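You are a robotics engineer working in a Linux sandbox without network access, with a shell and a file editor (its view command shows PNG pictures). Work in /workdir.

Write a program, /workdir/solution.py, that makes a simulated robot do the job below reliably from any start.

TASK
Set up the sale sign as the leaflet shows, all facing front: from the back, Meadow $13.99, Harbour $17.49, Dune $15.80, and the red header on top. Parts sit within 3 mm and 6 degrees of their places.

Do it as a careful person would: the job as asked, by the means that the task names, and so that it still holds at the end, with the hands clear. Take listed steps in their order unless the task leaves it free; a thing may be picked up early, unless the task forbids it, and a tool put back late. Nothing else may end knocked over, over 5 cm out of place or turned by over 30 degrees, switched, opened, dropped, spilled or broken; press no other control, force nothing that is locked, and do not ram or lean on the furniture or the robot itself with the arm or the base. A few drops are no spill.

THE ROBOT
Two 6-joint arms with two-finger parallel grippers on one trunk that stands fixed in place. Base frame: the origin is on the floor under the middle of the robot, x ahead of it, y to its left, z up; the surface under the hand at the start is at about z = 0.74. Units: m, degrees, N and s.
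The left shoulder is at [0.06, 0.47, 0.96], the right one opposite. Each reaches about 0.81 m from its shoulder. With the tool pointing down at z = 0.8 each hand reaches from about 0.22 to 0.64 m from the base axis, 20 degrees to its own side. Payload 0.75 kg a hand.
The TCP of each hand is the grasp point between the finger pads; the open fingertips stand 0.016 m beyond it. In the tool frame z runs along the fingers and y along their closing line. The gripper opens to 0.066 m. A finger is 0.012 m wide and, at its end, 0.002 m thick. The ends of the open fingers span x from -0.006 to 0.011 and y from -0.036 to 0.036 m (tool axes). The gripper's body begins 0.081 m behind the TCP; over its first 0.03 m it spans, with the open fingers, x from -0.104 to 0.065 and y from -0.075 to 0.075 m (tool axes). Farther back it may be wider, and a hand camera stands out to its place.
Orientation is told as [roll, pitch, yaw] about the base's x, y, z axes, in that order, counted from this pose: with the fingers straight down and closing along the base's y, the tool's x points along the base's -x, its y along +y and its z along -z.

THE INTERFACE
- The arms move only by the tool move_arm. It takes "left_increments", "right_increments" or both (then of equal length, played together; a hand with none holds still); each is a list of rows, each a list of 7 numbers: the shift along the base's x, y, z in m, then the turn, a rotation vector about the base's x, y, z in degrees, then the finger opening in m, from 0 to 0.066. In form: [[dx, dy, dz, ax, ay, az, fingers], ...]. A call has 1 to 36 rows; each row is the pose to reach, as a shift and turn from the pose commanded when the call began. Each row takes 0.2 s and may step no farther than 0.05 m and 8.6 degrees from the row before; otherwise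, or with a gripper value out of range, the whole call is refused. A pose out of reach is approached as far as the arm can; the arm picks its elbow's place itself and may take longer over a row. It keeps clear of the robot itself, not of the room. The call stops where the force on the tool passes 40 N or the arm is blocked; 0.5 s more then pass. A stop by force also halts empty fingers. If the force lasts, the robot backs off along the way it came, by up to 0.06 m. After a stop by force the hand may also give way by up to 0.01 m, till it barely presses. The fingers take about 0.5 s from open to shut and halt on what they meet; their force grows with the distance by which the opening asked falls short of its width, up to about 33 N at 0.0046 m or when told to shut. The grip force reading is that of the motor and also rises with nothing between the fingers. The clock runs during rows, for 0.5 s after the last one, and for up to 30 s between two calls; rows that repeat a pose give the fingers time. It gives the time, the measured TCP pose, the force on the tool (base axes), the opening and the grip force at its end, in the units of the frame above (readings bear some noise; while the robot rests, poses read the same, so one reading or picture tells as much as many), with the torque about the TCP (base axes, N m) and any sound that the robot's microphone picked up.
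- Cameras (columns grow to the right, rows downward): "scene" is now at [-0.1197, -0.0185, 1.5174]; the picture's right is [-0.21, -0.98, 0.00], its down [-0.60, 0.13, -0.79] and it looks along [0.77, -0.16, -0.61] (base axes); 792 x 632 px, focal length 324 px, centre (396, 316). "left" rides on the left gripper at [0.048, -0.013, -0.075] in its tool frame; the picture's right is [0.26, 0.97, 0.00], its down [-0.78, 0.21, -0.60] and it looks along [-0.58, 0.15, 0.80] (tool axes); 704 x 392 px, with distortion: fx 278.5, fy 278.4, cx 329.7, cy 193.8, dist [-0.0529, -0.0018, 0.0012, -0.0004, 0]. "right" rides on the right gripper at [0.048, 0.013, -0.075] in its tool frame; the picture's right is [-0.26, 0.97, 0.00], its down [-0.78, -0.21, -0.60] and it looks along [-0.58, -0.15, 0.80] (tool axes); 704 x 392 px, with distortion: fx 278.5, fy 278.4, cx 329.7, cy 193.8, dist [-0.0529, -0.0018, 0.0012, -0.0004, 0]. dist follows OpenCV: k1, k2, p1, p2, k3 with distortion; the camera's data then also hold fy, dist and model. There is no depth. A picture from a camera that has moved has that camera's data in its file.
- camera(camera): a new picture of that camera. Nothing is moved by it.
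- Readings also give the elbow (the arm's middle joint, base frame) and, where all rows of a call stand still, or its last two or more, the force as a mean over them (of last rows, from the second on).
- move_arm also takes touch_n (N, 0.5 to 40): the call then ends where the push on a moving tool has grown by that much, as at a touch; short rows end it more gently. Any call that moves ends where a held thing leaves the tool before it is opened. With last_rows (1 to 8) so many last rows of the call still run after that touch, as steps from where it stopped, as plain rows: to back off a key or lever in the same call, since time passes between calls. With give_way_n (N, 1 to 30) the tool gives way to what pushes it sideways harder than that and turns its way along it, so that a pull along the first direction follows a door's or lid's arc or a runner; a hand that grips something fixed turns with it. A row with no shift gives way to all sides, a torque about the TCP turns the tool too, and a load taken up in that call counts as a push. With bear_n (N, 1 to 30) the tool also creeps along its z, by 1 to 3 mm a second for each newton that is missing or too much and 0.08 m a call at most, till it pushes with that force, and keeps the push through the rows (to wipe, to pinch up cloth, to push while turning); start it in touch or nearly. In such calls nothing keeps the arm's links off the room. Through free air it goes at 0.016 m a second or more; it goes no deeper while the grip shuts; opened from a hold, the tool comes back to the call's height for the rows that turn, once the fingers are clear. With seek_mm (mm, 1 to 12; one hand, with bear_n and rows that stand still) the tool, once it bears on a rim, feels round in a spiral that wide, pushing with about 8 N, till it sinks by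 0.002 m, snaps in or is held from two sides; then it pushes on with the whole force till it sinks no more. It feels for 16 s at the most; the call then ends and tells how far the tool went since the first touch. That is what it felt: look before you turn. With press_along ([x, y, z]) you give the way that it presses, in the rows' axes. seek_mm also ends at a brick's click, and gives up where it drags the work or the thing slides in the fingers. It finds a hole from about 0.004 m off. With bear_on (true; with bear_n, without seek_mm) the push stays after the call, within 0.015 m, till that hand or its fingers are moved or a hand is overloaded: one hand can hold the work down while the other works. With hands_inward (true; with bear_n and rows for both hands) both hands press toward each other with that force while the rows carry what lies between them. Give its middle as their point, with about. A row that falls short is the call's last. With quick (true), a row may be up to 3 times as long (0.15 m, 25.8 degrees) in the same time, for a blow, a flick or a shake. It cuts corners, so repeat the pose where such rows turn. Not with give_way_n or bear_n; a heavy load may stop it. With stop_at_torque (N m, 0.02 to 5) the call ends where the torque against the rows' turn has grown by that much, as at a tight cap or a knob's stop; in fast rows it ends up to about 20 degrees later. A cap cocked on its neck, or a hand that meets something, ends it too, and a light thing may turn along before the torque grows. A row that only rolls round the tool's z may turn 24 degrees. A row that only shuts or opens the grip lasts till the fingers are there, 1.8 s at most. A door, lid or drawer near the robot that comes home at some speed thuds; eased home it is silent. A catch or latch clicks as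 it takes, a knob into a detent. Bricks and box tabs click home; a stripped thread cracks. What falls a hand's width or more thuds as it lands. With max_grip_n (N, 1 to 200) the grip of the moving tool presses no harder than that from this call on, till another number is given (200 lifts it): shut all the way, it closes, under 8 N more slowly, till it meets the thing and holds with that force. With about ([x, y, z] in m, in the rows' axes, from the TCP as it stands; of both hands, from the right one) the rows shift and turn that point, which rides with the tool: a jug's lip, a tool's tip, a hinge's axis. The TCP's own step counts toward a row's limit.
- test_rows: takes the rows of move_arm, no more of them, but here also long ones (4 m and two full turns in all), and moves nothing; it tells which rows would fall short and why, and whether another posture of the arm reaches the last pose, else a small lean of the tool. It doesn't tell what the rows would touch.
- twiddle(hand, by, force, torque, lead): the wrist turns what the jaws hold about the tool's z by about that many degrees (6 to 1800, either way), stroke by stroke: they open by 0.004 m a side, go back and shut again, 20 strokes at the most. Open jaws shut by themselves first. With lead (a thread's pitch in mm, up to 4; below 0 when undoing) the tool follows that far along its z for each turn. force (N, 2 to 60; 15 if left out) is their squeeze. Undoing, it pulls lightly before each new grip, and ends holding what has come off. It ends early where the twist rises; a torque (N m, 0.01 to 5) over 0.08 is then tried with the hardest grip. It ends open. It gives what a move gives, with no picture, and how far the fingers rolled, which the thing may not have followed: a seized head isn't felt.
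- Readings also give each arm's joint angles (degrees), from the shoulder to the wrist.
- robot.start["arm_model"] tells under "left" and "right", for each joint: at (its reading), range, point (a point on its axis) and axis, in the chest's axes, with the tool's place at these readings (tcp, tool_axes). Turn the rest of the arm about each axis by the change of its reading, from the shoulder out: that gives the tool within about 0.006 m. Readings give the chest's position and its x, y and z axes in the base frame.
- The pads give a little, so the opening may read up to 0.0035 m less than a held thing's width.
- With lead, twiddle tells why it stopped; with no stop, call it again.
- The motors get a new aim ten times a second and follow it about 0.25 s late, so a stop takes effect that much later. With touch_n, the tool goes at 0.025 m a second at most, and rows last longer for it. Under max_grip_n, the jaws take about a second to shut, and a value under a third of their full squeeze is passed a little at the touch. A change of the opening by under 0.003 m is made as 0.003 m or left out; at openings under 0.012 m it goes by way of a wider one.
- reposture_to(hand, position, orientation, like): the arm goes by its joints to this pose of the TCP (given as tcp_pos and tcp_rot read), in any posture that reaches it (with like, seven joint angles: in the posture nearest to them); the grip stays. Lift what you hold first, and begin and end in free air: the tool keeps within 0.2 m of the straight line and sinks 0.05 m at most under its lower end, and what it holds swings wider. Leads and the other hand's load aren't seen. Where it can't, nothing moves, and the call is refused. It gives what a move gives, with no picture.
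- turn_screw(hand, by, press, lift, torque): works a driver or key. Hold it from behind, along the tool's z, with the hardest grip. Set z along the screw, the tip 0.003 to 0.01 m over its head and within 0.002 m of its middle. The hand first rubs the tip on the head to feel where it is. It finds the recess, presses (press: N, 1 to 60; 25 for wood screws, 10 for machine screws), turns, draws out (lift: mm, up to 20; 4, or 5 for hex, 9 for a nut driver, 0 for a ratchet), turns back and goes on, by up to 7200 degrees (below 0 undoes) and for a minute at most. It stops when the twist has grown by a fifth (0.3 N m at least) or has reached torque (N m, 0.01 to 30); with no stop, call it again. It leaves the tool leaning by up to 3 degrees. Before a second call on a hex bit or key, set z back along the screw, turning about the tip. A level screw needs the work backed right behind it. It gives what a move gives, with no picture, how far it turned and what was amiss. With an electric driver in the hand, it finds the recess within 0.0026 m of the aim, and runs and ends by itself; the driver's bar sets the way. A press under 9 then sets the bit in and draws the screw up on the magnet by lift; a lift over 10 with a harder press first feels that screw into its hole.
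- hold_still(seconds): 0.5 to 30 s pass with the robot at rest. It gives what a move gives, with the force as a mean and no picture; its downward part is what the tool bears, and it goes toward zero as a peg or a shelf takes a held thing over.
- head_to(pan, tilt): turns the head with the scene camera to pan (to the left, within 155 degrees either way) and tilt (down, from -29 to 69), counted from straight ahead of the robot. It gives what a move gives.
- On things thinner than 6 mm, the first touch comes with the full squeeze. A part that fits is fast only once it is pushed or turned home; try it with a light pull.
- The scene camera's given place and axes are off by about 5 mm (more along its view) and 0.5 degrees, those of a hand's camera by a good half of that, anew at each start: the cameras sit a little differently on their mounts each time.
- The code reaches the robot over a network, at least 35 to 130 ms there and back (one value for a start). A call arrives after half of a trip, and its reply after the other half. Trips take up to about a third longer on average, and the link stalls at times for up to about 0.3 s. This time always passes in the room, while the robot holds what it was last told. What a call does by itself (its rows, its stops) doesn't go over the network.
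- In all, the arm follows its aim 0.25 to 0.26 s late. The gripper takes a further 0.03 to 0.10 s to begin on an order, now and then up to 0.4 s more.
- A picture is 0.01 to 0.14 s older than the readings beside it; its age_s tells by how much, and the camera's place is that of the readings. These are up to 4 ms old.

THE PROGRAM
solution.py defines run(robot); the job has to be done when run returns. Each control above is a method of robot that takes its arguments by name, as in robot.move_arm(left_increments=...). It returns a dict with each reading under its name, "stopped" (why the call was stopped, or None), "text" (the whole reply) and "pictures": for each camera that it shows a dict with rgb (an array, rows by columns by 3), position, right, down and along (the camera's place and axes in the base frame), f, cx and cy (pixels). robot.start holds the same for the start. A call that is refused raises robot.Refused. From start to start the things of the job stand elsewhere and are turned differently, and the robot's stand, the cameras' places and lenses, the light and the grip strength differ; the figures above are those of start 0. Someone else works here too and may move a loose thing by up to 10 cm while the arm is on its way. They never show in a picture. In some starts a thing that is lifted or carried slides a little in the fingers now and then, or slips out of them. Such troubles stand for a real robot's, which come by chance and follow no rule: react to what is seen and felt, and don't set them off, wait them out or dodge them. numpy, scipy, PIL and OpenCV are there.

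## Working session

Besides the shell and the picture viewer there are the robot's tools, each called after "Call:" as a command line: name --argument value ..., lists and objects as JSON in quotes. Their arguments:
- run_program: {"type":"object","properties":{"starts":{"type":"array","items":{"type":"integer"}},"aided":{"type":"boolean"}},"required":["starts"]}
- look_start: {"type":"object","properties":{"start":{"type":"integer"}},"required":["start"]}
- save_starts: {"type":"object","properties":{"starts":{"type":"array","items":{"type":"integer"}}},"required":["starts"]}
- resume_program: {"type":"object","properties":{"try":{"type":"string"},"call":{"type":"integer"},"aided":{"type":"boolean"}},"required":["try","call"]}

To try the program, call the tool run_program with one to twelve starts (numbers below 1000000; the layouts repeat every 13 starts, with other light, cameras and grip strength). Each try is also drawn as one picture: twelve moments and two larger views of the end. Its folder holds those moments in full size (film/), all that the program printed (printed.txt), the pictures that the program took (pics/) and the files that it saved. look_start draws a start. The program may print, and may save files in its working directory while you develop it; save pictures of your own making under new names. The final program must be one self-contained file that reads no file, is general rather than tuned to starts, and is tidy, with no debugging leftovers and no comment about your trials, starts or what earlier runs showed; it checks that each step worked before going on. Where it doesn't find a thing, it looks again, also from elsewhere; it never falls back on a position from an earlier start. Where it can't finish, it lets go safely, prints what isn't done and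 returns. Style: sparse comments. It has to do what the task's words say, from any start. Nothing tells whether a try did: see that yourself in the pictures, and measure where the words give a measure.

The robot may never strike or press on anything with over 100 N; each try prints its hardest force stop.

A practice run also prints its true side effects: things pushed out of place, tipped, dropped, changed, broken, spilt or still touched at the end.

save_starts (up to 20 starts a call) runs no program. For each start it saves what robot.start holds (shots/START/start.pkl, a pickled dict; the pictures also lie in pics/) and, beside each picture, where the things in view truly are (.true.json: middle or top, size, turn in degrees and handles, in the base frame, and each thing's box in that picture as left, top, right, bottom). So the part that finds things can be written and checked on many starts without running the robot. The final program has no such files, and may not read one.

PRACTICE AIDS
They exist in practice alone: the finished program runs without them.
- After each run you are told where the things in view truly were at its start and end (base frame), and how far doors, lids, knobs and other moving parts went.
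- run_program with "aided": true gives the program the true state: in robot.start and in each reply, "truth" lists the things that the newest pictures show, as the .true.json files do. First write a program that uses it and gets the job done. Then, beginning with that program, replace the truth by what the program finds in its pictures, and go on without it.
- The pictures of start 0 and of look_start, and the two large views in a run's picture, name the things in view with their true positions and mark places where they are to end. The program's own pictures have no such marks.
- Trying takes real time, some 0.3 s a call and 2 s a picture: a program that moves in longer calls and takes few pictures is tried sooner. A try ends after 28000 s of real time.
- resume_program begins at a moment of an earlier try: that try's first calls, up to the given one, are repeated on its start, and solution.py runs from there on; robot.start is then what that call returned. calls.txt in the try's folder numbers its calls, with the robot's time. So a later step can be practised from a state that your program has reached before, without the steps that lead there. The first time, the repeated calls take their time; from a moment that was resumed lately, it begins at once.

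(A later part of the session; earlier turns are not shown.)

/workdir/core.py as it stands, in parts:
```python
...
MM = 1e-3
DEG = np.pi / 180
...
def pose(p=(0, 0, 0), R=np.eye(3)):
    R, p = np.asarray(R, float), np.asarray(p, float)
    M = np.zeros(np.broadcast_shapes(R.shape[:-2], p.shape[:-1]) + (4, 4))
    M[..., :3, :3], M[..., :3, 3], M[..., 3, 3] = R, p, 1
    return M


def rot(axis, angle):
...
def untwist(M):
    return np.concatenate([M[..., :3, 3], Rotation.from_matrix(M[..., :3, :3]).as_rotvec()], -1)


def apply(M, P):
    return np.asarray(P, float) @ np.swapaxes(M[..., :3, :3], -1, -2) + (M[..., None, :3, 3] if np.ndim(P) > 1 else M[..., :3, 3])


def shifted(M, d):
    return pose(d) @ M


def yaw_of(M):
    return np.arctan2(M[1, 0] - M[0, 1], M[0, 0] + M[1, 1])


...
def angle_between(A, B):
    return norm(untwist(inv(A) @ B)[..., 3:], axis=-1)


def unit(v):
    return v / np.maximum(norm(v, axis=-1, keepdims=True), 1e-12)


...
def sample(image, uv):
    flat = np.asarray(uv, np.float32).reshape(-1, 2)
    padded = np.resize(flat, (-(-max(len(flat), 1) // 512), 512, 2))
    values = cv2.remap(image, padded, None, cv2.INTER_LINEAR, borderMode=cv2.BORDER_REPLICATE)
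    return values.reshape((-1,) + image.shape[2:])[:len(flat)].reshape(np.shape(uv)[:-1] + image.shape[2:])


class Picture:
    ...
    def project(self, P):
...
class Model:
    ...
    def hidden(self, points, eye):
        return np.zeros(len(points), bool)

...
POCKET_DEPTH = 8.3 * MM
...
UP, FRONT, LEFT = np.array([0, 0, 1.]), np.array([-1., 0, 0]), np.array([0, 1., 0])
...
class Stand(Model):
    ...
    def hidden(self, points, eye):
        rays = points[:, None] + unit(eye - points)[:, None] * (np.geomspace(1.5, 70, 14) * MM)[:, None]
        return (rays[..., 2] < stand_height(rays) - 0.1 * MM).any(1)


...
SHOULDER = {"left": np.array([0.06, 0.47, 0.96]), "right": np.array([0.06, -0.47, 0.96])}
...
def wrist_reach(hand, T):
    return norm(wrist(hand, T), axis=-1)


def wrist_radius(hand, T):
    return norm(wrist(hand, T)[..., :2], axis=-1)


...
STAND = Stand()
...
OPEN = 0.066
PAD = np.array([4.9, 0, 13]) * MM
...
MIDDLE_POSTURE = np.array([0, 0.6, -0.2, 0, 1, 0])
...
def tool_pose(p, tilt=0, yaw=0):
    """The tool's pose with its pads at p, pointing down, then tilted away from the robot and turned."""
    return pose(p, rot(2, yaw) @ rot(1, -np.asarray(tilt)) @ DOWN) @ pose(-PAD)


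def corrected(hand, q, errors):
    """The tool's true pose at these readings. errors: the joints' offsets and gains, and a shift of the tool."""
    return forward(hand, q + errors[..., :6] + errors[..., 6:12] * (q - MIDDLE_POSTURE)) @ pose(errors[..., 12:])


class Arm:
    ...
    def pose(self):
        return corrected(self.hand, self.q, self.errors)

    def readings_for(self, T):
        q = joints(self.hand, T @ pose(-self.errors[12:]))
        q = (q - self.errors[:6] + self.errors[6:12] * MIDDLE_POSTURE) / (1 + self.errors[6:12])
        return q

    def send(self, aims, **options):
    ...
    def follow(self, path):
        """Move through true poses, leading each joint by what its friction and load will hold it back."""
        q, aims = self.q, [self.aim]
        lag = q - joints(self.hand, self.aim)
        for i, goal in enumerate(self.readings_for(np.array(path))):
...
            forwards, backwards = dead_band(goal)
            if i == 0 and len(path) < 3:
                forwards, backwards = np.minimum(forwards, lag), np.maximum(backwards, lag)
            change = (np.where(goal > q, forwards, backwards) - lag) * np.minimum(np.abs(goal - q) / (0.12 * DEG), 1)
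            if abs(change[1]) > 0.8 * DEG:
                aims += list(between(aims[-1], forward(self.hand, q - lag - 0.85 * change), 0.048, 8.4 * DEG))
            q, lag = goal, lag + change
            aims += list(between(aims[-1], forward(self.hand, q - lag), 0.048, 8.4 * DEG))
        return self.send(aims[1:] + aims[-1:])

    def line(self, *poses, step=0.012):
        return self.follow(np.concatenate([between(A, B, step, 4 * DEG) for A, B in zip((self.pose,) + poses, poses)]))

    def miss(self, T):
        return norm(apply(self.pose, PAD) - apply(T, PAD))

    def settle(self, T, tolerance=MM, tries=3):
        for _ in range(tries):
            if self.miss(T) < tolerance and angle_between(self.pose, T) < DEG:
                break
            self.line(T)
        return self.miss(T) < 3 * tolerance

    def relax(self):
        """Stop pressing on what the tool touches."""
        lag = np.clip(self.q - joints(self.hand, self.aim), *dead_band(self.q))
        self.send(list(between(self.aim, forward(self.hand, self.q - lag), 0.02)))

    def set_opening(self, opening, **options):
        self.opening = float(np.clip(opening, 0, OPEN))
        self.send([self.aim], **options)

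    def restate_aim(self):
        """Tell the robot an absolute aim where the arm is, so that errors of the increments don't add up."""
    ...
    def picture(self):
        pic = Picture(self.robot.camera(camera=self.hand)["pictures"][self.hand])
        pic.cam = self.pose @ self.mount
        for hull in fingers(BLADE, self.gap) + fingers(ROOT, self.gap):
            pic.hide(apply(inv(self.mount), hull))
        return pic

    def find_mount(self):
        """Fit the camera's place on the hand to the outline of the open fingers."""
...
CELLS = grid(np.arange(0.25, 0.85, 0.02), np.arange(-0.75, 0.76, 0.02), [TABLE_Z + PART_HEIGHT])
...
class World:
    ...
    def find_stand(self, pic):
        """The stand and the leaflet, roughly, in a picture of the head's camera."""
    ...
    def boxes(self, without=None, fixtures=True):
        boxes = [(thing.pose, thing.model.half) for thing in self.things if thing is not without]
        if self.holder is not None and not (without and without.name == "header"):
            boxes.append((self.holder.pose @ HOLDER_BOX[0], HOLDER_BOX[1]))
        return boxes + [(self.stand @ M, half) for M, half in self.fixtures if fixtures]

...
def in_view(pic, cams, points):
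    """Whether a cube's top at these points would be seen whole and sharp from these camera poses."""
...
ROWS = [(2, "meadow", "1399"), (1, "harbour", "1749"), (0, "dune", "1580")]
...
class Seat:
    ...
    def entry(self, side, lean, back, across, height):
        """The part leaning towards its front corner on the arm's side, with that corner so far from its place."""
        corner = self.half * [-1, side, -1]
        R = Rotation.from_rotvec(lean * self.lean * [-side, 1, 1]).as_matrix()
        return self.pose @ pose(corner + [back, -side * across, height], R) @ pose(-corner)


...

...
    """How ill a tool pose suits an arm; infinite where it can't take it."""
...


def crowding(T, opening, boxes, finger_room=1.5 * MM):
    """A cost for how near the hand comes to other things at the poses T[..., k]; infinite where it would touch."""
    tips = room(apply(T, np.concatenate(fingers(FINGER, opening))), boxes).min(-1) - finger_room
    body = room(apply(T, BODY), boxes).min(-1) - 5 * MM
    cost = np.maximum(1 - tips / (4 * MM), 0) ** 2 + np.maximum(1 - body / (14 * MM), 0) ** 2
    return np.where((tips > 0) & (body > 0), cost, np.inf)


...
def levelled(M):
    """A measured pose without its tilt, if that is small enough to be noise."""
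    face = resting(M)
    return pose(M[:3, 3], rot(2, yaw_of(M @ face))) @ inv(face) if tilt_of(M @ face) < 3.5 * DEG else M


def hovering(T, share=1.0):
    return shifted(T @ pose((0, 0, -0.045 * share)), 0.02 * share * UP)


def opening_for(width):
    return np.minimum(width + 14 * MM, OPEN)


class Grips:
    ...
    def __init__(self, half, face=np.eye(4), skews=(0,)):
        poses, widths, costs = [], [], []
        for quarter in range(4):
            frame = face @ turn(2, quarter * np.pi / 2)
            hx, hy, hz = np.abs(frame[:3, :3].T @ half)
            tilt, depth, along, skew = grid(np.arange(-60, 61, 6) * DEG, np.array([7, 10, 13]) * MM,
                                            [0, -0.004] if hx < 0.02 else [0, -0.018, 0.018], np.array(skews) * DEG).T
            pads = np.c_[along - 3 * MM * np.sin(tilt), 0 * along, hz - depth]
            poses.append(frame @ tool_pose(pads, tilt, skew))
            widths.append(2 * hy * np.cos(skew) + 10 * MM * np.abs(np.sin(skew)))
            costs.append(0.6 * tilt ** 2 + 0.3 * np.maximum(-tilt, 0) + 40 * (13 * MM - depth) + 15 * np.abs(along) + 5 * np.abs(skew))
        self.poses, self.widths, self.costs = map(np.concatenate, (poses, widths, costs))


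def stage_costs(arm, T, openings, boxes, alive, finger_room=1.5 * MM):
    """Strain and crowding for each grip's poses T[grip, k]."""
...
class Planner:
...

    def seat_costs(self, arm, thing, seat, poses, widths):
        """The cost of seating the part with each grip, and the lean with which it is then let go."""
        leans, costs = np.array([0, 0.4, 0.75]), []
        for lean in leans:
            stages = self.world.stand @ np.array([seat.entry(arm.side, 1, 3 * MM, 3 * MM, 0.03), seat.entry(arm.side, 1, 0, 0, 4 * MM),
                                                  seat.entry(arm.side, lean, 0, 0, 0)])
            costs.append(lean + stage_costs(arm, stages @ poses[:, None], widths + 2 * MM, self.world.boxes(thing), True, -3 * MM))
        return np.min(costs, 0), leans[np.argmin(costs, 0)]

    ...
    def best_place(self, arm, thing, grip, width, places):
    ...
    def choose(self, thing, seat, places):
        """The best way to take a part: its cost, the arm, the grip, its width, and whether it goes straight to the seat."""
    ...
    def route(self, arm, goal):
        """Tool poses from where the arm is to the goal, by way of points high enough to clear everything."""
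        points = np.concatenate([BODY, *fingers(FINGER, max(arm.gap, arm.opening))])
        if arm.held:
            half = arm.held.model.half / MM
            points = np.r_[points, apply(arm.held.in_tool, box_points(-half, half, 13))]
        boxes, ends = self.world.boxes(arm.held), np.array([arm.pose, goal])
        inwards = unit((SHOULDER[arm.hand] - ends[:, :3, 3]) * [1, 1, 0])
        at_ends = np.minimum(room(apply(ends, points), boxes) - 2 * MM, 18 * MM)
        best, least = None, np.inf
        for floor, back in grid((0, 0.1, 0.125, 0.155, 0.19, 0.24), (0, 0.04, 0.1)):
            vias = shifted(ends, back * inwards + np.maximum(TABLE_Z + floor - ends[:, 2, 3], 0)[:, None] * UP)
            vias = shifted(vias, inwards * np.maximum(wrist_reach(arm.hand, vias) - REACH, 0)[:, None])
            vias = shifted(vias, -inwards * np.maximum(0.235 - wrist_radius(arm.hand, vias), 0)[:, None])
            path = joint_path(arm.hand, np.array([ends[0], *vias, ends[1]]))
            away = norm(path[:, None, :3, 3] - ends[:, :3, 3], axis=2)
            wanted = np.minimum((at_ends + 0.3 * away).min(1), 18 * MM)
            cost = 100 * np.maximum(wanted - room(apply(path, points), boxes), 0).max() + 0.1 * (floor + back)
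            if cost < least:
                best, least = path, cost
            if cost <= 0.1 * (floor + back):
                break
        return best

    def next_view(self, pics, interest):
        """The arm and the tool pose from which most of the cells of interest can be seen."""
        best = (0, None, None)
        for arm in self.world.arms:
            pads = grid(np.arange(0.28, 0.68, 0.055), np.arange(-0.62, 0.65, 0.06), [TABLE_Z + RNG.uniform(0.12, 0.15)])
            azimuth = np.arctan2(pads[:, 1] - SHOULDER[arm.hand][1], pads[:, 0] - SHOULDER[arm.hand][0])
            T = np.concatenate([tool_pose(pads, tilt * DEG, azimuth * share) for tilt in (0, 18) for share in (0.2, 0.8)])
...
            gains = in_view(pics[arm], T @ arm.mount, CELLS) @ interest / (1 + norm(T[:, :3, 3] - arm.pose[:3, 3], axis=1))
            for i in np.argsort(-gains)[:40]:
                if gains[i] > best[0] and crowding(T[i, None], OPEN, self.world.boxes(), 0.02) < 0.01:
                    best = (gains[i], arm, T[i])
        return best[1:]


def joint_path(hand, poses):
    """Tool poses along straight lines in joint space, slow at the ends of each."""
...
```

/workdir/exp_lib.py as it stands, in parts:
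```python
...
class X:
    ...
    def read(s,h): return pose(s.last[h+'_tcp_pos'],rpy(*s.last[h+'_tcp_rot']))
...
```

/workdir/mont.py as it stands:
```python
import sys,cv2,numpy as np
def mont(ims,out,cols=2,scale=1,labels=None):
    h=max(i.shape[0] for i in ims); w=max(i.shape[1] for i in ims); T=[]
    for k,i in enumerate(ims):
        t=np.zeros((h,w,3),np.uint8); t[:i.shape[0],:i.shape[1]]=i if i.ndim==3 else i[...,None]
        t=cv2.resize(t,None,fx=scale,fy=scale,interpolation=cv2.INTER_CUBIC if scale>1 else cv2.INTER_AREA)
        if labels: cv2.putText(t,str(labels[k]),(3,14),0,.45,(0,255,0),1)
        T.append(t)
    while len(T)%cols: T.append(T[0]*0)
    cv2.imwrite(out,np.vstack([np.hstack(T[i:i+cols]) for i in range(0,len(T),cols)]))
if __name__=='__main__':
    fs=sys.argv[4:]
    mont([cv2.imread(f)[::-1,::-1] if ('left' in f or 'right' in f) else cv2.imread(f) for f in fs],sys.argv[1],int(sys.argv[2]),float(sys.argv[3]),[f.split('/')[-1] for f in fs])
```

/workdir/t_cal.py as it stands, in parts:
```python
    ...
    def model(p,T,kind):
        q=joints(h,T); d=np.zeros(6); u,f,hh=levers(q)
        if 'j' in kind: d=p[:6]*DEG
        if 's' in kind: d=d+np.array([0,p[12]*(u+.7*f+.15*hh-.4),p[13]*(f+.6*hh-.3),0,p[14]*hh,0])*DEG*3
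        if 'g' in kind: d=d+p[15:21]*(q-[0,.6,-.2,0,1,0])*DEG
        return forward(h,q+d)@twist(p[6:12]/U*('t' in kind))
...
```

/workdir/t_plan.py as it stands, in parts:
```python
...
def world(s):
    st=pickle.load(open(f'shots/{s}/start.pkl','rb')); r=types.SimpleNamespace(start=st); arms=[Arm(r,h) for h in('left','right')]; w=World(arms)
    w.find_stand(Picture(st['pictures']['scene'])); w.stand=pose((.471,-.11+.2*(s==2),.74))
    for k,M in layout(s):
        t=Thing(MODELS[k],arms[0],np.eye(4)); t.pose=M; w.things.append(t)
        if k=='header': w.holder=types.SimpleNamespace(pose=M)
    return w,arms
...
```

```bash
cd /workdir && python3 - <<'EOF'
p='/workdir/src/f_arm.py'; s=open(p).read()
a=s.index('def within_limits'); b=s.index('def corrected')
s=s[:a]+s[b:]
s=s.replace("LIMITS = np.array([[-80, -95, -75, -165, 14, -165], [80, 66, 70, 165, 120, 165]]) * DEG","LIMITS = np.array([[-85, -95, -69, -165, 12, -165], [85, 69, 70, 165, 120, 165]]) * DEG\nREACH = 0.602")
s=s.replace("""        q[..., 2] = np.maximum(q[..., 2], -74 * DEG)
        return q
""","""        return q
""")
s=s.replace("""        for i, goal in enumerate(self.readings_for(np.array(path))):
""","""        for i, goal in enumerate(self.readings_for(np.array(path))):
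            goal = np.clip(goal, *(LIMITS + np.array([[-4, -4, -4, -4, -4, -4], [4, 0.8, 4, 4, 4, 4]]) * DEG))
""")
open(p,'w').write(s)
p='/workdir/src/h_plan.py'; s=open(p).read()
s=s.replace("REACH = 0.599\n","")
a=s.index('def strain'); b=s.index('def crowding')
s=s[:a]+'''def strain(arm, T):
    """How ill a tool pose suits an arm; infinite where it can't take it."""
    q, reach = arm.readings_for(T), wrist_reach(arm.hand, T)
    cost = (0.4 * (np.maximum(reach - 0.55, 0) / 0.05) ** 2 + (np.maximum(q[..., 1] - 61 * DEG, 0) / (8 * DEG)) ** 2
            + 0.06 * (q[..., 3] ** 2 + q[..., 5] ** 2) + 2 * np.maximum(30 * DEG - q[..., 4], 0))
    able = (((q > LIMITS[0]) & (q < LIMITS[1])).all(-1) & (reach < REACH) & (wrist_radius(arm.hand, T) > 0.23)
            & (arm.side * T[..., 1, 3] > -0.24))
    return np.where(able, cost, np.inf)


'''+s[b:]
s=s.replace(", finger_room=1.5 * MM, reach=REACH)",", finger_room=1.5 * MM)").replace("strain(arm, T, reach)","strain(arm, T)").replace(", widths, reach=REACH)",", widths)").replace("-3 * MM, reach)","-3 * MM)")
s=s.replace("T = T[np.isfinite(strain(arm, T, 0.59))]","T = T[strain(arm, T) < 0.6]").replace("- REACH - 3 * MM, 0)","- REACH, 0)")
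s=s.replace("[0] if hx < 0.02 else [0, -0.016, 0.016]","[0, -0.004] if hx < 0.02 else [0, -0.018, 0.018]")
open(p,'w').write(s)
EOF
cat > src/i_job.py <<'EOF'


# ---------------------------------------------------------------- the job

class Lost(Exception):
    """The part is not in the fingers, or not where it was."""


class Job:
    def __init__(self, robot):
        self.robot = robot
        self.arms = [Arm(robot, "left"), Arm(robot, "right")]
        self.world = World(self.arms)
        self.plan = Planner(self.world)
        self.active = None
        self.open_views = {}
        self.seats = [Seat(name, row, column) for row, block, price in ROWS for column, name in enumerate([block, *price])]

    # -- getting about

    def park(self, arm):
        rest = tool_pose((0.32, 0.47 * arm.side, 0.99))
        if self.world.stand is None:
            above = shifted(arm.pose, max(0.97 - arm.pose[2, 3], 0) * UP)
            arm.follow(joint_path(arm.hand, np.array([arm.pose, above, rest])))
        elif arm.miss(rest) > 0.03:
            arm.follow(self.plan.route(arm, rest))
        arm.restate_aim()

    def travel(self, arm, goal):
        if self.active not in (None, arm):
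            self.park(self.active)
        self.active = arm
        for _ in range(2):
            if arm.follow(self.plan.route(arm, goal)) and arm.miss(goal) < 12 * MM:
                return True
            self.check_grip(arm)
            arm.restate_aim()
        return False

    def look(self, arm, around=True):
        self.check_grip(arm)
        return self.world.look(arm, around)

    def check_grip(self, arm):
        if arm.held and arm.gap < min(2 * arm.held.model.half.min() - 4.5 * MM, 0.02):
            self.let_go(arm, OPEN)
            raise Lost

    def let_go(self, arm, opening):
        arm.held.place(arm, arm.held.in_tool)
        arm.held = None
        arm.set_opening(opening)

    # -- finding things

    def survey(self):
        for arm in self.arms:
            arm.opening = OPEN
            self.park(arm)
            any(arm.find_mount() for _ in range(3))
            self.open_views[arm] = arm.picture()
        for pan, tilt in ((None, None), (0, 45), (-20, 45), (20, 45)):
            if pan is not None:
                self.robot.head_to(pan=pan, tilt=tilt)
            if self.world.find_stand(Picture(self.robot.camera(camera="scene")["pictures"]["scene"])):
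                break
        else:
            return False
        return all([self.view_stand(arm) for arm in self.arms[::-1]])

    def view_stand(self, arm, wanted=3):
        """Look at the stand from a few poses, which tells the errors of the arm's readings."""
        found = 0
        for x, y, z, tilt, share in ((0.03, 0.04, 0.15, 15, 0.5), (0, 0, 0.12, 30, 1), (0.12, 0.09, 0.13, 20, 0.7), (0, 0.08, 0.13, 0, 0.2),
                                     (0.06, 0.02, 0.12, 10, 0.7), (-0.03, 0.05, 0.11, 25, 0.6), (0.08, 0.1, 0.11, 15, 1)):
            p = apply(self.world.stand, (x, y * arm.side, z))
            out = unit((p - SHOULDER[arm.hand]) * [1, 1, 0])
            views = tool_pose(p - out * np.arange(0, 0.2, 0.01)[:, None], tilt * DEG, share * np.arctan2(out[1], out[0]))
            self.travel(arm, views[np.argmax(strain(arm, views) < 0.5)])
            found += self.look(arm, found > 0).stand is not None
            if found == wanted:
                break
        return found > 0

    def loose(self, name):
        return [thing for thing in self.world.things if thing.name == name and not thing.seat]

    def search(self, done, about, radius):
        """Look over the table, nearest to a point first, until done() says so."""
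        weight = np.exp(-norm(CELLS[:, :2] - about[:2], axis=1) / radius)
        for _ in range(2):
            for _ in range(16):
                if done():
                    return True
                arm, view = self.plan.next_view(self.open_views, weight * ~self.world.seen)
                if arm is None:
                    break
                arm.opening = OPEN
                self.travel(arm, view)
                self.look(arm)
                self.world.seen |= in_view(self.open_views[arm], view @ arm.mount, CELLS)
            self.world.seen[:] = False
        return done()

    # -- handling

    def take(self, thing, seat, places):
        """Pick a part up. Gives the arm that holds it."""
        for _ in range(4):
            cost, arm, grip, width, direct = self.plan.choose(thing, seat, places)
            if arm is None:
                raise Lost
            before = thing.pose
            arm.opening = opening_for(width)
            self.travel(arm, hovering(levelled(thing.pose) @ grip))
            name = thing.name
            if thing not in self.look(arm).things or thing.name != name:
                raise Lost
            T = levelled(thing.pose) @ grip
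            stages = np.array([[T, hovering(T, 0.3), hovering(T, 0.6)]])
            if (norm(before[:3, 3] - thing.pose[:3, 3]) < 12 * MM and angle_between(before, thing.pose) < 12 * DEG
                    and np.isfinite(stage_costs(arm, stages, np.array([arm.opening]), self.world.boxes(thing), True, 0)[0])):
                break
        else:
            raise Lost
        arm.line(hovering(T, 0.45))
        arm.settle(hovering(T, 0.45), 2 * MM, 2)
        arm.line(T)
        arm.settle(T, 1.5 * MM, 2)
        arm.set_opening(0)
        thing.place(arm, inv(arm.pose) @ thing.pose)
        arm.held = thing
        if abs(arm.gap - width + 1 * MM) > 5 * MM:
            self.let_go(arm, opening_for(width))
            arm.line(hovering(T))
            raise Lost
        arm.line(shifted(arm.pose, 0.04 * UP))
        self.look(arm)
        return arm, direct

    def set_down(self, arm, places):
        thing, width = arm.held, arm.gap + MM
        cost, place = self.plan.best_place(arm, thing, inv(thing.in_tool), width, places)
        if place is None:
            place = levelled(shifted(thing.pose, -0.04 * UP))
        self.travel(arm, shifted(place @ inv(thing.in_tool), 0.035 * UP))
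        self.look(arm)
        T = place @ inv(thing.in_tool)
        arm.line(shifted(T, 6 * MM * UP), shifted(T, -2 * MM * UP))
        arm.relax()
        self.let_go(arm, opening_for(width))
        arm.line(hovering(arm.pose))
        self.look(arm)

    def insert(self, arm, seat):
        """Lower one corner of the leaning part into the pocket, slide it into the pocket's corner, and stand it up."""
        thing, width = arm.held, arm.gap + MM

        def tool(*entry):
            return self.world.stand @ seat.entry(arm.side, *entry) @ inv(thing.in_tool)

        for _ in range(3):
            costs, leans = self.plan.seat_costs(arm, thing, seat, inv(thing.in_tool)[None], np.array([width]))
            if not np.isfinite(costs[0]):
                return False
            self.travel(arm, tool(1, 3 * MM, 3 * MM, 0.03))
            self.look(arm, False)
            arm.line(tool(1, 3 * MM, 3 * MM, POCKET_DEPTH + 4 * MM))
            self.look(arm, False)
            arm.settle(tool(1, 3 * MM, 3 * MM, POCKET_DEPTH + 2 * MM), 0.8 * MM)
            arm.line(tool(1, 3 * MM, 3 * MM, POCKET_DEPTH - 3.5 * MM), tool(1, -1.5 * MM, -2.5 * MM, POCKET_DEPTH - 4.5 * MM),
                     tool(leans[0], -1.5 * MM, -2 * MM, -1 * MM), step=2 * MM)
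            self.look(arm, False)
            offset = inv(self.world.stand @ seat.pose) @ thing.pose
            if np.abs(offset[:2, 3]).max() < 1.5 * MM + leans[0] * 4 * MM and offset[2, 3] < 3 * MM + leans[0] * 4.5 * MM:
                arm.relax()
                self.let_go(arm, width + 4 * MM)
                arm.line(shifted(arm.pose, 0.02 * UP), hovering(arm.pose))
                self.look(arm)
                return True
            arm.relax()
            arm.line(shifted(arm.pose, 0.02 * UP))
        return False

    def misfit(self, thing, seat):
        """How far a part is from its seat: the shift and the angle."""
        offset = untwist(inv(self.world.stand @ seat.pose) @ thing.pose)
        return norm(offset[:3]), norm(offset[3:])

    def seated(self, seat):
        for thing in self.loose(seat.name):
            shift, angle = self.misfit(thing, seat)
            if shift < 2 * MM and angle < 3.5 * DEG:
                thing.seat = seat
        return any(thing.seat is seat for thing in self.world.things)

    def fill(self, seat):
        about = self.world.stand[:3, 3]
        for _ in range(8):
            if self.seated(seat) or not self.search(lambda: self.loose(seat.name), about, 0.1):
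                break
            places = self.plan.places(self.loose(seat.name)[0], seat)
            thing = min(self.loose(seat.name), key=lambda t: self.plan.choose(t, seat, places)[0] - 9 * (self.misfit(t, seat)[0] < 0.02))
            try:
                arm, direct = self.take(thing, seat, places)
                if not (direct and self.insert(arm, seat)):
                    self.set_down(arm, places)
            except Lost:
                about = thing.pose[:3, 3]
                self.world.things = [other for other in self.world.things if other is not thing]
                self.world.seen &= norm(CELLS[:, :2] - about[:2], axis=1) > 0.25
        return self.seated(seat)

    def all_found(self):
        names = [thing.name for thing in self.world.things]
        wanted = [seat.name for seat in self.seats] + ["header"]
        return all(names.count(name) >= wanted.count(name) for name in wanted)
EOF
cat > dev.py <<'EOF'


import pickle, time as _time
np.set_printoptions(precision=1,suppress=True,linewidth=220)
U=np.r_[[1e3]*3,[1/DEG]*3]; DEV=dict(n=0,calls=0,moves=[],pics=[],verbose=True)
def _wrap(cls,name,after):
    old=getattr(cls,name)
    def new(self,*a,**k):
        r=old(self,*a,**k); after(self,r,*a,**k); return r
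    setattr(cls,name,new)
def _draw(pic,model,K,im,col):
    eye=inv(K)[:3,3]; uv=pic.project(apply(K,model.edge)); facing=np.einsum("nkj,nj->nk", model.sides, unit(eye - model.edge)).max(1)
    for u in uv[~model.hidden(model.edge,eye)&(sample(pic.free,uv)>.9 if col!=(255,0,255) else (uv>0).all(1)&(uv<[703,391]).all(1))&(facing>.1)]: im[int(u[1]+.5),int(u[0]+.5)]=col
def _looked(w,pic,arm,around=True):
    im=(255*(np.clip(pic.rgb[...,::-1],0,255)/255)**.75).astype('u1').copy(); txt=''
    if pic.stand: _draw(pic,STAND,pic.stand.K,im,(0,255,0)); txt+=' S%.2f/%d'%(pic.stand.support,pic.stand.count)
    if pic.held:
        _draw(pic,pic.held.model,pic.held.fit.K,im,(255,0,255)); T=inv(arm.held.in_tool)@pose(PAD); y=T[:3,1]; a=np.arctan2(-y[0],y[1]); r=np.arcsin(y[2]); R=rot(0,-r)@rot(2,-a)@T[:3,:3]
        txt+=' H%s %.2f/%.2f G%s y%.1f r%.1f t%.1f gap%.1f'%(arm.held.name[:3],pic.held.likeness,pic.held.fit.support,T[:3,3]*1e3,a/DEG,r/DEG,np.arctan2(R[0,2],-R[2,2])/DEG,arm.gap*1e3)
    for t in pic.things:
        if t is not arm.held: _draw(pic,t.model,inv(arm.mount)@t.in_tool,im,(0,0,255))
    txt+=' ['+' '.join(t.name[:3] for t in pic.things)+']'
    seat=DEV.get('seat')
    if seat is not None:
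        for t in ([arm.held] if arm.held else pic.things):
            o=untwist(inv(w.stand@seat.pose)@t.pose)*U
            if norm(o[:3])<(45 if arm.held else 20) and t.name==seat.name: txt+=' off%s'%o
    cv2.imwrite('L%03d.jpg'%DEV['n'],im[::-1,::-1]); print('L%d c%d %s%s'%(DEV['n'],DEV['calls'],arm.hand[0],txt)); DEV['n']+=1
    DEV['pics'].append(dict(hand=arm.hand,q=arm.q,gap=arm.gap,errors=arm.errors.copy(),mount=arm.mount,call=DEV['calls'],stand=w.stand,held=arm.held and (arm.held.name,arm.held.in_tool),things=[(t.name,t.pose) for t in w.things]))
_wrap(World,'look',_looked)
_follow=Arm.follow
def _f(self,path):
    q0,a0=self.q,self.aim; r=_follow(self,path); e=(apply(self.pose,PAD)-apply(path[-1],PAD))*1e3
    DEV['moves'].append((self.hand,q0,a0,self.readings_for(np.array(path)),self.aim,self.q,self.held and self.held.name))
    if DEV['verbose']: print('    mv %s n%d to %s err %s %.1fdeg q %s'%(self.hand[0],len(path),(path[-1][:3,3]*1e3).round().astype(int),e,angle_between(self.pose,path[-1])/DEG,(self.q/DEG).round().astype(int)))
    return r
Arm.follow=_f
def _say(name):
    old=getattr(Job,name)
    def new(self,*a,**k):
        if name=='fill': DEV['seat']=a[0]; print('=====',a[0].label,'c%d'%DEV['calls'])
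        else: print('  --',name,'c%d'%DEV['calls'])
        try: return old(self,*a,**k)
        except Lost: print('  -- LOST in',name); raise
    setattr(Job,name,new)
for _n in('fill','take','set_down','insert','press','mount_header','hand_over'):
    if hasattr(Job,_n): _say(_n)
class Counted:
    def __init__(s,r): s._r=r; s.start=r.start; s.Refused=r.Refused
    def __getattr__(s,n):
        f=getattr(s._r,n)
        def g(**k):
            DEV['calls']+=1; r=f(**k)
            if 'short' in r.get('text','') or 'ound' in r.get('text',''): print('    TEXT',[l for l in r['text'].split('\n') if 'short' in l or 'ound' in l])
            return r
        return g
def dump(job):
    pickle.dump({k:DEV[k] for k in('moves','pics')},open('dev.pkl','wb'))
    for a in job.arms: print(a.hand,'off',a.errors[:6]/DEG,'gain',a.errors[6:12]/DEG,'shift',a.errors[12:]*1e3)
    print('stand',job.world.calibration.x[30:]*[1e3,1e3,1/DEG])
    print(' '.join('%s(%d,%d,%d,%d)'%(t.name[:3],*(t.pose[:3,3]*1e3),yaw_of(t.pose)/DEG) for t in job.world.things))
EOF
cat > e4.py <<'EOF'
def run(robot):
    job=Job(Counted(robot))
    try:
        print('survey',job.survey()); print(job.search(job.all_found,job.world.stand[:3,3],.3)); dump(job)
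        for i in (1,2,10,14): print(job.fill(job.seats[i]))
    finally: dump(job)
EOF
cat > build.sh <<'EOF'
#!/bin/bash
cd /workdir; cat src/[a-y]_*.py > core.py
if [ -n "$1" ]; then cat core.py "$@" > solution.py; python3 -m py_compile solution.py; fi
EOF
./build.sh dev.py e4.py; python3 t_plan.py 0
```

```text
0 9s
mea: r y0 t6 d13 c5.0 >(410,-35,0) r y0 t48 d10 c3.6 l0.8
1: r y0 t24 d13 c1.7 l0.8
3: l y0 t6 d13 c2.3 >(340,104,40) r y0 t30 d13 c0.8 l0.0
9: r y90 t18 d13 c1.2 l0.8
9: r y90 t36 d13 c1.2 l0.4
har: r y0 t24 d13 c1.7 l0.8
1: l y-90 t0 d13 c1.6 >(375,69,59) r y0 t24 d13 c0.3 l0.0
7: l y0 t24 d13 c1.9 >(410,0,-40) r y90 t18 d13 c0.4 l0.0
4: l y0 t30 d13 c1.7 >(410,-70,-59) r y90 t12 d13 c0.2 l0.0
9: l y0 t6 d13 c1.5 >(375,0,-40) r y90 t6 d13 c0.1 l0.0
dun: r y90 t24 d13 c0.7 l0.0
1: l y0 t12 d13 c1.4 >(375,0,-40) r y90 t6 d13 c0.1 l0.0
5: l y-80 t54 d10 c4.4 >(340,-70,-40) r y90 t0 d13 c0.1 l0.0
8: l y0 t36 d13 c2.1 >(410,-105,-40) r y90 t0 d13 c0.1 l0.0
0: r y90 t0 d13 c0.2 l0.0
```

Call:
run_program --starts '[0]' --aided true

```text
start 0: the program ran to its end; ended at 1167 s after 815 calls; force stops 0; side effects: none; picture: runs/010_start0/film.png
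truly, at the start (base frame, m): dune style block middle [0.421, -0.331, 0.754], turned -61.0 degrees; harbour style block middle [0.571, -0.4, 0.754], turned -98.0 degrees; meadow style block middle [0.61, -0.319, 0.754], turned -92.0 degrees; number one cube middle [0.551, 0.14, 0.754], turned -109.0 degrees; number five cube middle [0.698, 0.146, 0.754], turned -67.0 degrees; number eight cube middle [0.639, 0.069, 0.754], turned -117.0 degrees; number zero cube middle [0.504, -0.292, 0.754], turned -84.0 degrees; number one cube middle [0.497, -0.465, 0.754], turned -65.0 degrees; number seven cube middle [0.545, 0.08, 0.754], turned -82.0 degrees; number four cube middle [0.638, 0.156, 0.754], turned -106.0 degrees; number nine cube middle [0.387, 0.057, 0.754], turned -120.0 degrees; number one cube middle [0.415, 0.232, 0.754], turned -61.0 degrees; number three cube middle [0.615, 0.297, 0.754], turned -89.0 degrees; number nine cube middle [0.48, 0.074, 0.754], turned -124.0 degrees; number nine cube middle [0.545, 0.296, 0.754], turned -120.0 degrees; sale header middle [0.677, -0.386, 0.781], turned -95.0 degrees
truly, at the end (base frame, m): dune style block middle [0.501, -0.028, 0.767], turned -89.0 degrees; harbour style block middle [0.571, -0.4, 0.754], turned -98.0 degrees; meadow style block middle [0.61, -0.319, 0.754], turned -92.0 degrees; number one cube middle [0.551, 0.14, 0.754], turned -109.0 degrees; number five cube middle [0.698, 0.146, 0.754], turned -67.0 degrees; number eight cube middle [0.639, 0.069, 0.754], turned -117.0 degrees; number zero cube middle [0.502, -0.207, 0.767], turned -89.0 degrees; number one cube middle [0.347, 0.144, 0.754], turned -11.0 degrees; number seven cube middle [0.545, 0.08, 0.754], turned -82.0 degrees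; number four cube middle [0.638, 0.156, 0.754], turned -106.0 degrees; number nine cube middle [0.387, 0.057, 0.754], turned -120.0 degrees; number one cube middle [0.415, 0.232, 0.754], turned -61.0 degrees; number three cube middle [0.634, -0.131, 0.791], turned -89.0 degrees; number nine cube middle [0.48, 0.074, 0.754], turned -124.0 degrees; number nine cube middle [0.545, 0.296, 0.754], turned -120.0 degrees; sale header middle [0.677, -0.386, 0.781], turned -95.0 degrees
4 -57]
    mv r n1 to [495 -29 799] err [ 0.1 -0.8 -0.4] 0.3deg q [ 42  51 -26  16  44 -56]
    mv r n13 to [496 -31 783] err [1.  1.5 0.5] 0.6deg q [ 41  60 -44  16  62 -53]
L218 c791 r Hdun 0.79/0.87 G[0.3 1.1 1.6] y90.4 r0.4 t17.5 gap25.0 [] off[-0.9 -1.2  0.1 -0.5 -0.3 -0.2]
    mv r n6 to [498 -42 846] err [-0.4 -0.8 -1.7] 0.4deg q [ 40  54 -43  16  68 -52]
L219 c795 r S0.89/481 [9 dun 1 7] off[-0.3 -1.8  2.1 -1.5 -0.9 -0.2]
False
===== 0 in the front row c795
  -- take c795
    mv r n19 to [ 507 -293  832] err [ 0.7  2.  -0.7] 0.1deg q [22 34 -6  2 60 19]
L220 c797 r S0.99/272 [mea hea 0]
    mv r n3 to [ 504 -295  798] err [0.9 1.1 0.2] 0.1deg q [21 37 -3  2 55 18]
    mv r n3 to [ 504 -295  769] err [0.3 0.4 0.1] 0.2deg q [21 40 -3  2 51 18]
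    mv r n4 to [ 504 -295  808] err [-1.6 -0.4 -1.7] 0.5deg q [21 36 -3  2 56 18]
L221 c802 r H0 0.94/0.86 G[-0.3 -0.1  1.5] y0.4 r-0.5 t-0.7 gap25.0 [mea]
  -- insert c802
    mv r n11 to [ 501 -213  818] err [-0.5  0.2 -0.4] 0.3deg q [29 34 -1  7 43 27]
L222 c804 r S0.97/647 H0 0.91/0.83 G[-0.2 -0.3  1.1] y0.3 r-0.7 t-0.9 gap25.0 [] off[-0.2 -0.1 35.5  9.7 -9.9  0.1]
    mv r n2 to [ 501 -213  798] err [0.7 0.7 1.3] 0.3deg q [29 36  0  7 41 26]
L223 c806 r S0.98/567 H0 0.90/0.83 G[-0.1 -0.3  1. ] y0.3 r-0.6 t-1.0 gap25.0 [] off[  1.1   0.9  17.7   9.7 -10.2   0.1]
    mv r n1 to [ 501 -213  796] err [-0.6  0.5  0.1] 0.2deg q [29 36  0  8 40 26]
    mv r n1 to [ 501 -213  796] err [ 0.2  1.  -0.5] 0.4deg q [28 36  0  9 40 25]
    mv r n1 to [ 501 -213  796] err [ 0.3 -0.7 -0.6] 0.2deg q [28 36  0  8 40 25]
    mv r n14 to [ 501 -213  780] err [0.8 1.8 2.2] 0.6deg q [ 30  45 -15   2  59  31]
L224 c811 r S0.94/364 H0 0.94/0.81 G[-0.3 -0.2  1.3] y0.5 r-0.6 t-1.4 gap25.0 [] off[-0.6 -0.2  1.   0.3 -0.9 -0.2]
    mv r n6 to [ 503 -211  847] err [ 0.4 -0.2 -2.5] 0.3deg q [ 30  39 -18   2  68  31]
L225 c815 r S0.95/645 [0] off[-0.5 -0.1  0.7  0.4 -2.5  0. ]
True
left off [-0.   0.6 -1.  -1.4  1.3  2. ] gain [-0.2 -0.   0.2  0.1  0.2  0.1] shift [-0.5 -0.4 -0.2]
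right off [ 0.5  0.3 -0.1 -1.9  1.3 -1.7] gain [-0.1 -0.   0.   0.2  0.1 -0.1] shift [-1.4 -1.8 -1.2]
stand [ 465.4 -114.2   -0.1]
mea(606,-322,753,-3) hea(692,-391,775,1) 8(633,64,752,-27) 5(692,140,753,23) 4(635,148,751,-15) 9(384,55,754,-31) 2(478,137,755,5) 9(477,69,754,-33) 0(497,-211,768,0) dun(497,-32,769,0) har(571,-404,752,-9) 1(345,142,753,78) 1(413,228,754,28) 2(537,199,753,-7) 1(549,135,754,-19) 7(543,77,754,8) 3(629,-135,791,0) 9(540,290,756,-30)
```

```bash
cd /workdir/runs/010_start0 && grep -v "    mv" printed.txt | cut -c1-170 | head -75
```

```text
L0 c11 r S0.98/1261 []
L1 c13 r S0.99/1366 []
L2 c15 r S0.97/684 [mea hea]
L3 c19 l S0.94/1406 []
L4 c21 l S0.95/1321 []
L5 c23 l S0.93/947 [8 5 4]
survey True
L6 c25 l [9 2 9]
L7 c29 r [0 dun har]
L8 c31 r [0 har 1]
L9 c35 l [2 1 2 1 7]
L10 c37 l [8 5 4 2 1 7 3]
L11 c41 r []
L12 c45 l [2 1]
L13 c49 r S0.76/339 []
L14 c53 l []
L15 c57 r [har]
L16 c61 l [2 1 7 3 9]
True
left off [ 0.5  0.7 -1.  -1.4  1.3  2.4] gain [ 0.  -0.   0.2  0.1  0.2  0. ] shift [-0.1 -0.3 -0.9]
right off [ 0.4  0.6 -0.8 -1.7  1.6 -2.1] gain [-0.1 -0.1  0.2  0.  -0.1 -0. ] shift [-0.7  0.  -0.8]
stand [ 468.6 -111.2   -0. ]
mea(607,-320,752,-1) hea(673,-423,782,-5) 8(635,68,753,-27) 5(694,144,753,23) 4(634,155,754,-16) 9(383,56,754,-30) 2(475,139,754,5) 9(476,72,754,-34) 0(501,-294,755,5) du
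===== 1 in the back row c61
  -- take c61
L17 c65 r [hea 0 har 1]
L18 c71 r H1 0.91/0.88 G[-1.3  0.1  0.4] y0.1 r-0.3 t35.4 gap25.0 [0]
  -- insert c71
L19 c73 r S0.91/492 H1 0.93/0.83 G[-1.3  0.2  0.4] y0.1 r-0.1 t35.7 gap25.0 [] off[ 3.1  2.3 34.9  9.9 -8.1 -0.5]
L20 c75 r S0.88/442 H1 0.92/0.84 G[-1.5  0.2  0.5] y0.0 r-0.1 t35.8 gap25.0 [] off[ 0.9  1.6 17.6 10.3 -9.6 -0.3]
L21 c80 r S0.86/404 H1 0.91/0.89 G[ 0.5 -0.3 -0.2] y-0.0 r-0.7 t35.8 gap25.0 [] off[-2.1 -0.1  3.4  1.1 -0.3 -0.1]
L22 c84 r S0.91/496 H1 0.92/0.82 G[-1.4  0.2  0.5] y0.1 r-0.1 t35.6 gap25.0 [] off[  2.7   0.3  32.3   9.4 -10.3  -0.3]
L23 c86 r S0.86/442 H1 0.92/0.83 G[-1.5  0.2  0.5] y0.0 r-0.1 t35.8 gap25.0 [] off[ 0.2  0.6 16.1 10.3 -9.7 -0. ]
L24 c91 r S0.85/402 H1 0.90/0.88 G[ 0.6 -0.4 -0.3] y0.0 r-0.7 t35.8 gap25.0 [] off[-2.2  0.   3.1  1.  -0.3  0. ]
L25 c95 r S0.91/498 H1 0.92/0.81 G[-1.4  0.2  0.5] y0.1 r-0.1 t35.5 gap25.0 [] off[  1.9   0.6  31.6   9.5 -10.4  -0.2]
L26 c97 r S0.87/443 H1 0.92/0.82 G[-1.5  0.2  0.5] y-0.0 r-0.1 t35.8 gap25.0 [] off[ 0.6  0.9 17.8 10.1 -9.7  0.2]
L27 c100 r S0.86/401 H1 0.90/0.90 G[ 0.7 -0.4 -0.3] y0.2 r-0.6 t35.8 gap25.0 [] off[-2.3 -0.   2.8  0.9 -0.4 -0.2]
  -- set_down c102
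L28 c104 r H1 0.91/0.84 G[-1.4  0.1  0.5] y0.2 r-0.2 t35.5 gap25.0 []
L29 c109 r [1]
  -- take c109
L30 c111 r [1]
L31 c117 r H1 0.91/0.80 G[-1.7  0.2 -0.3] y0.3 r0.3 t35.1 gap25.0 []
  -- insert c117
L32 c119 r S0.89/485 H1 0.92/0.83 G[-1.8  0.2 -0.2] y-0.3 r-0.0 t35.3 gap25.0 [] off[-0.7  0.  30.8 10.2 -9.7  0.9]
L33 c121 r S0.87/440 H1 0.92/0.84 G[-1.8  0.2 -0.2] y-0.5 r-0.1 t35.2 gap25.0 [] off[ 1.2  1.2 15.7 10.2 -9.7  0.2]
L34 c126 r S0.85/399 H1 0.90/0.87 G[ 0.3 -0.4 -1. ] y-0.1 r-0.5 t35.4 gap25.0 [] off[-2.1  0.   3.6  0.5 -0.3 -0.2]
L35 c130 r S0.90/473 H1 0.92/0.79 G[ 0.1 -0.3 -0.9] y-0.1 r-0.6 t35.6 gap25.0 [] off[-0.8 -0.3 27.6 10.1 -9.4 -0. ]
L36 c132 r S0.87/446 H1 0.91/0.76 G[-1.7  0.  -0.2] y-0.2 r-0.4 t35.2 gap25.0 [] off[  4.1   0.5  19.3  10.3 -10.9   0.3]
L37 c137 r S0.85/393 H1 0.91/0.84 G[ 0.2 -0.3 -0.9] y-0.0 r-0.4 t35.4 gap25.0 [] off[-2.1 -0.   4.9  0.7 -0.3  0. ]
L38 c141 r S0.88/469 H1 0.92/0.82 G[-1.8  0.2 -0.2] y-0.2 r-0.1 t35.2 gap25.0 [] off[ 0.5 -0.7 25.   9.4 -9.7  0.2]
L39 c143 r S0.87/445 H1 0.91/0.82 G[-1.8  0.1 -0.2] y-0.4 r-0.2 t35.2 gap25.0 [] off[ 0.3  0.4 18.1 10.4 -9.9  0.2]
L40 c146 r S0.85/396 H1 0.92/0.88 G[ 0.2 -0.3 -0.9] y-0.0 r-0.3 t35.4 gap25.0 [] off[-2.1 -0.1  5.3  0.6 -0.3 -0.1]
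  -- set_down c148
L41 c150 r H1 0.89/0.77 G[-1.8  0.1 -0.3] y-0.2 r-0.5 t34.9 gap25.0 [2]
L42 c155 r [2 9 1 1]
  -- take c155
L43 c157 r [2 9 1 1]
L44 c164 r H1 0.90/0.80 G[-2.7  0.   0.1] y-0.7 r-0.6 t35.1 gap25.0 [2]
  -- insert c164
L45 c166 r S0.91/500 H1 0.92/0.83 G[-2.7  0.1  0.2] y-0.5 r-0.0 t35.3 gap25.0 [] off[ 0.6  0.2 33.9  9.7 -9.9 -0.1]
L46 c168 r S0.87/444 H1 0.91/0.85 G[-2.8  0.2  0.2] y-0.5 r0.0 t35.3 gap25.0 [] off[ 0.7  1.6 15.8 10.3 -9.8 -0. ]
L47 c173 r S0.86/405 H1 0.90/0.85 G[-0.7 -0.4 -0.5] y-0.2 r-0.4 t35.7 gap25.0 [] off[-2.2 -0.   4.   0.8 -0.2 -0.1]
L48 c177 r S0.90/496 H1 0.91/0.82 G[-2.7  0.1  0.1] y-0.6 r-0.1 t35.1 gap25.0 [] off[  2.3   0.   31.9   9.7 -10.6   0.3]
L49 c179 r S0.85/441 H1 0.91/0.81 G[-2.8  0.1  0.2] y-0.6 r-0.2 t35.3 gap25.0 [] off[ 1.1  0.1 15.4 10.  -9.7  0.1]
L50 c184 r S0.86/406 H1 0.90/0.86 G[-0.7 -0.4 -0.5] y-0.2 r-0.5 t35.6 gap25.0 [] off[-2.2  0.   3.6  0.5 -0.3 -0.1]
L51 c188 r S0.90/472 H1 0.91/0.80 G[-0.7 -0.4 -0.5] y-0.2 r-0.7 t35.8 gap25.0 [] off[-1.   0.2 26.5 10.1 -9.6 -0.1]
L52 c190 r S0.86/443 H1 0.90/0.79 G[-2.8  0.   0.2] y-0.4 r-0.5 t35.3 gap25.0 [] off[  2.5   0.4  16.4  10.1 -10.5  -0. ]
L53 c195 r S0.85/401 H1 0.91/0.84 G[-0.8 -0.4 -0.5] y-0.2 r-0.5 t35.6 gap25.0 [] off[-2.2  0.   4.8  0.4 -0.2 -0. ]
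  -- set_down c197
L54 c199 r H1 0.90/0.85 G[-2.8  0.1  0.2] y-0.2 r-0.1 t35.2 gap25.0 []
L55 c204 r [1]
  -- take c204
L56 c206 r [1]
L57 c211 r H1 0.91/0.85 G[-1.1  0.1  1.2] y-0.2 r-0.1 t35.2 gap25.0 []
```

```bash
cd /workdir && cat > show.py <<'EOF'
import sys,cv2
from mont import mont
d=sys.argv[1]; crop=sys.argv[2]; fs=sys.argv[3:]
ims=[cv2.imread(f'{d}/L{int(n):03d}.jpg') for n in fs]
if crop=='c': mont([i[110:350,230:570] for i in ims],'v/a.png',2 if len(ims)<5 else 3,2 if len(ims)<5 else 1.4,fs)
else: mont(ims,'v/a.png',2,1,fs)
EOF
python3 show.py runs/010_start0 c 20 21 35 37; ls runs/010_start0/pics | head -8; ls runs/010_start0/pics | wc -l
```

```text
000_left.json
000_left.png
000_right.json
000_right.png
000_scene.json
000_scene.png
004_left.json
004_left.png
468
```

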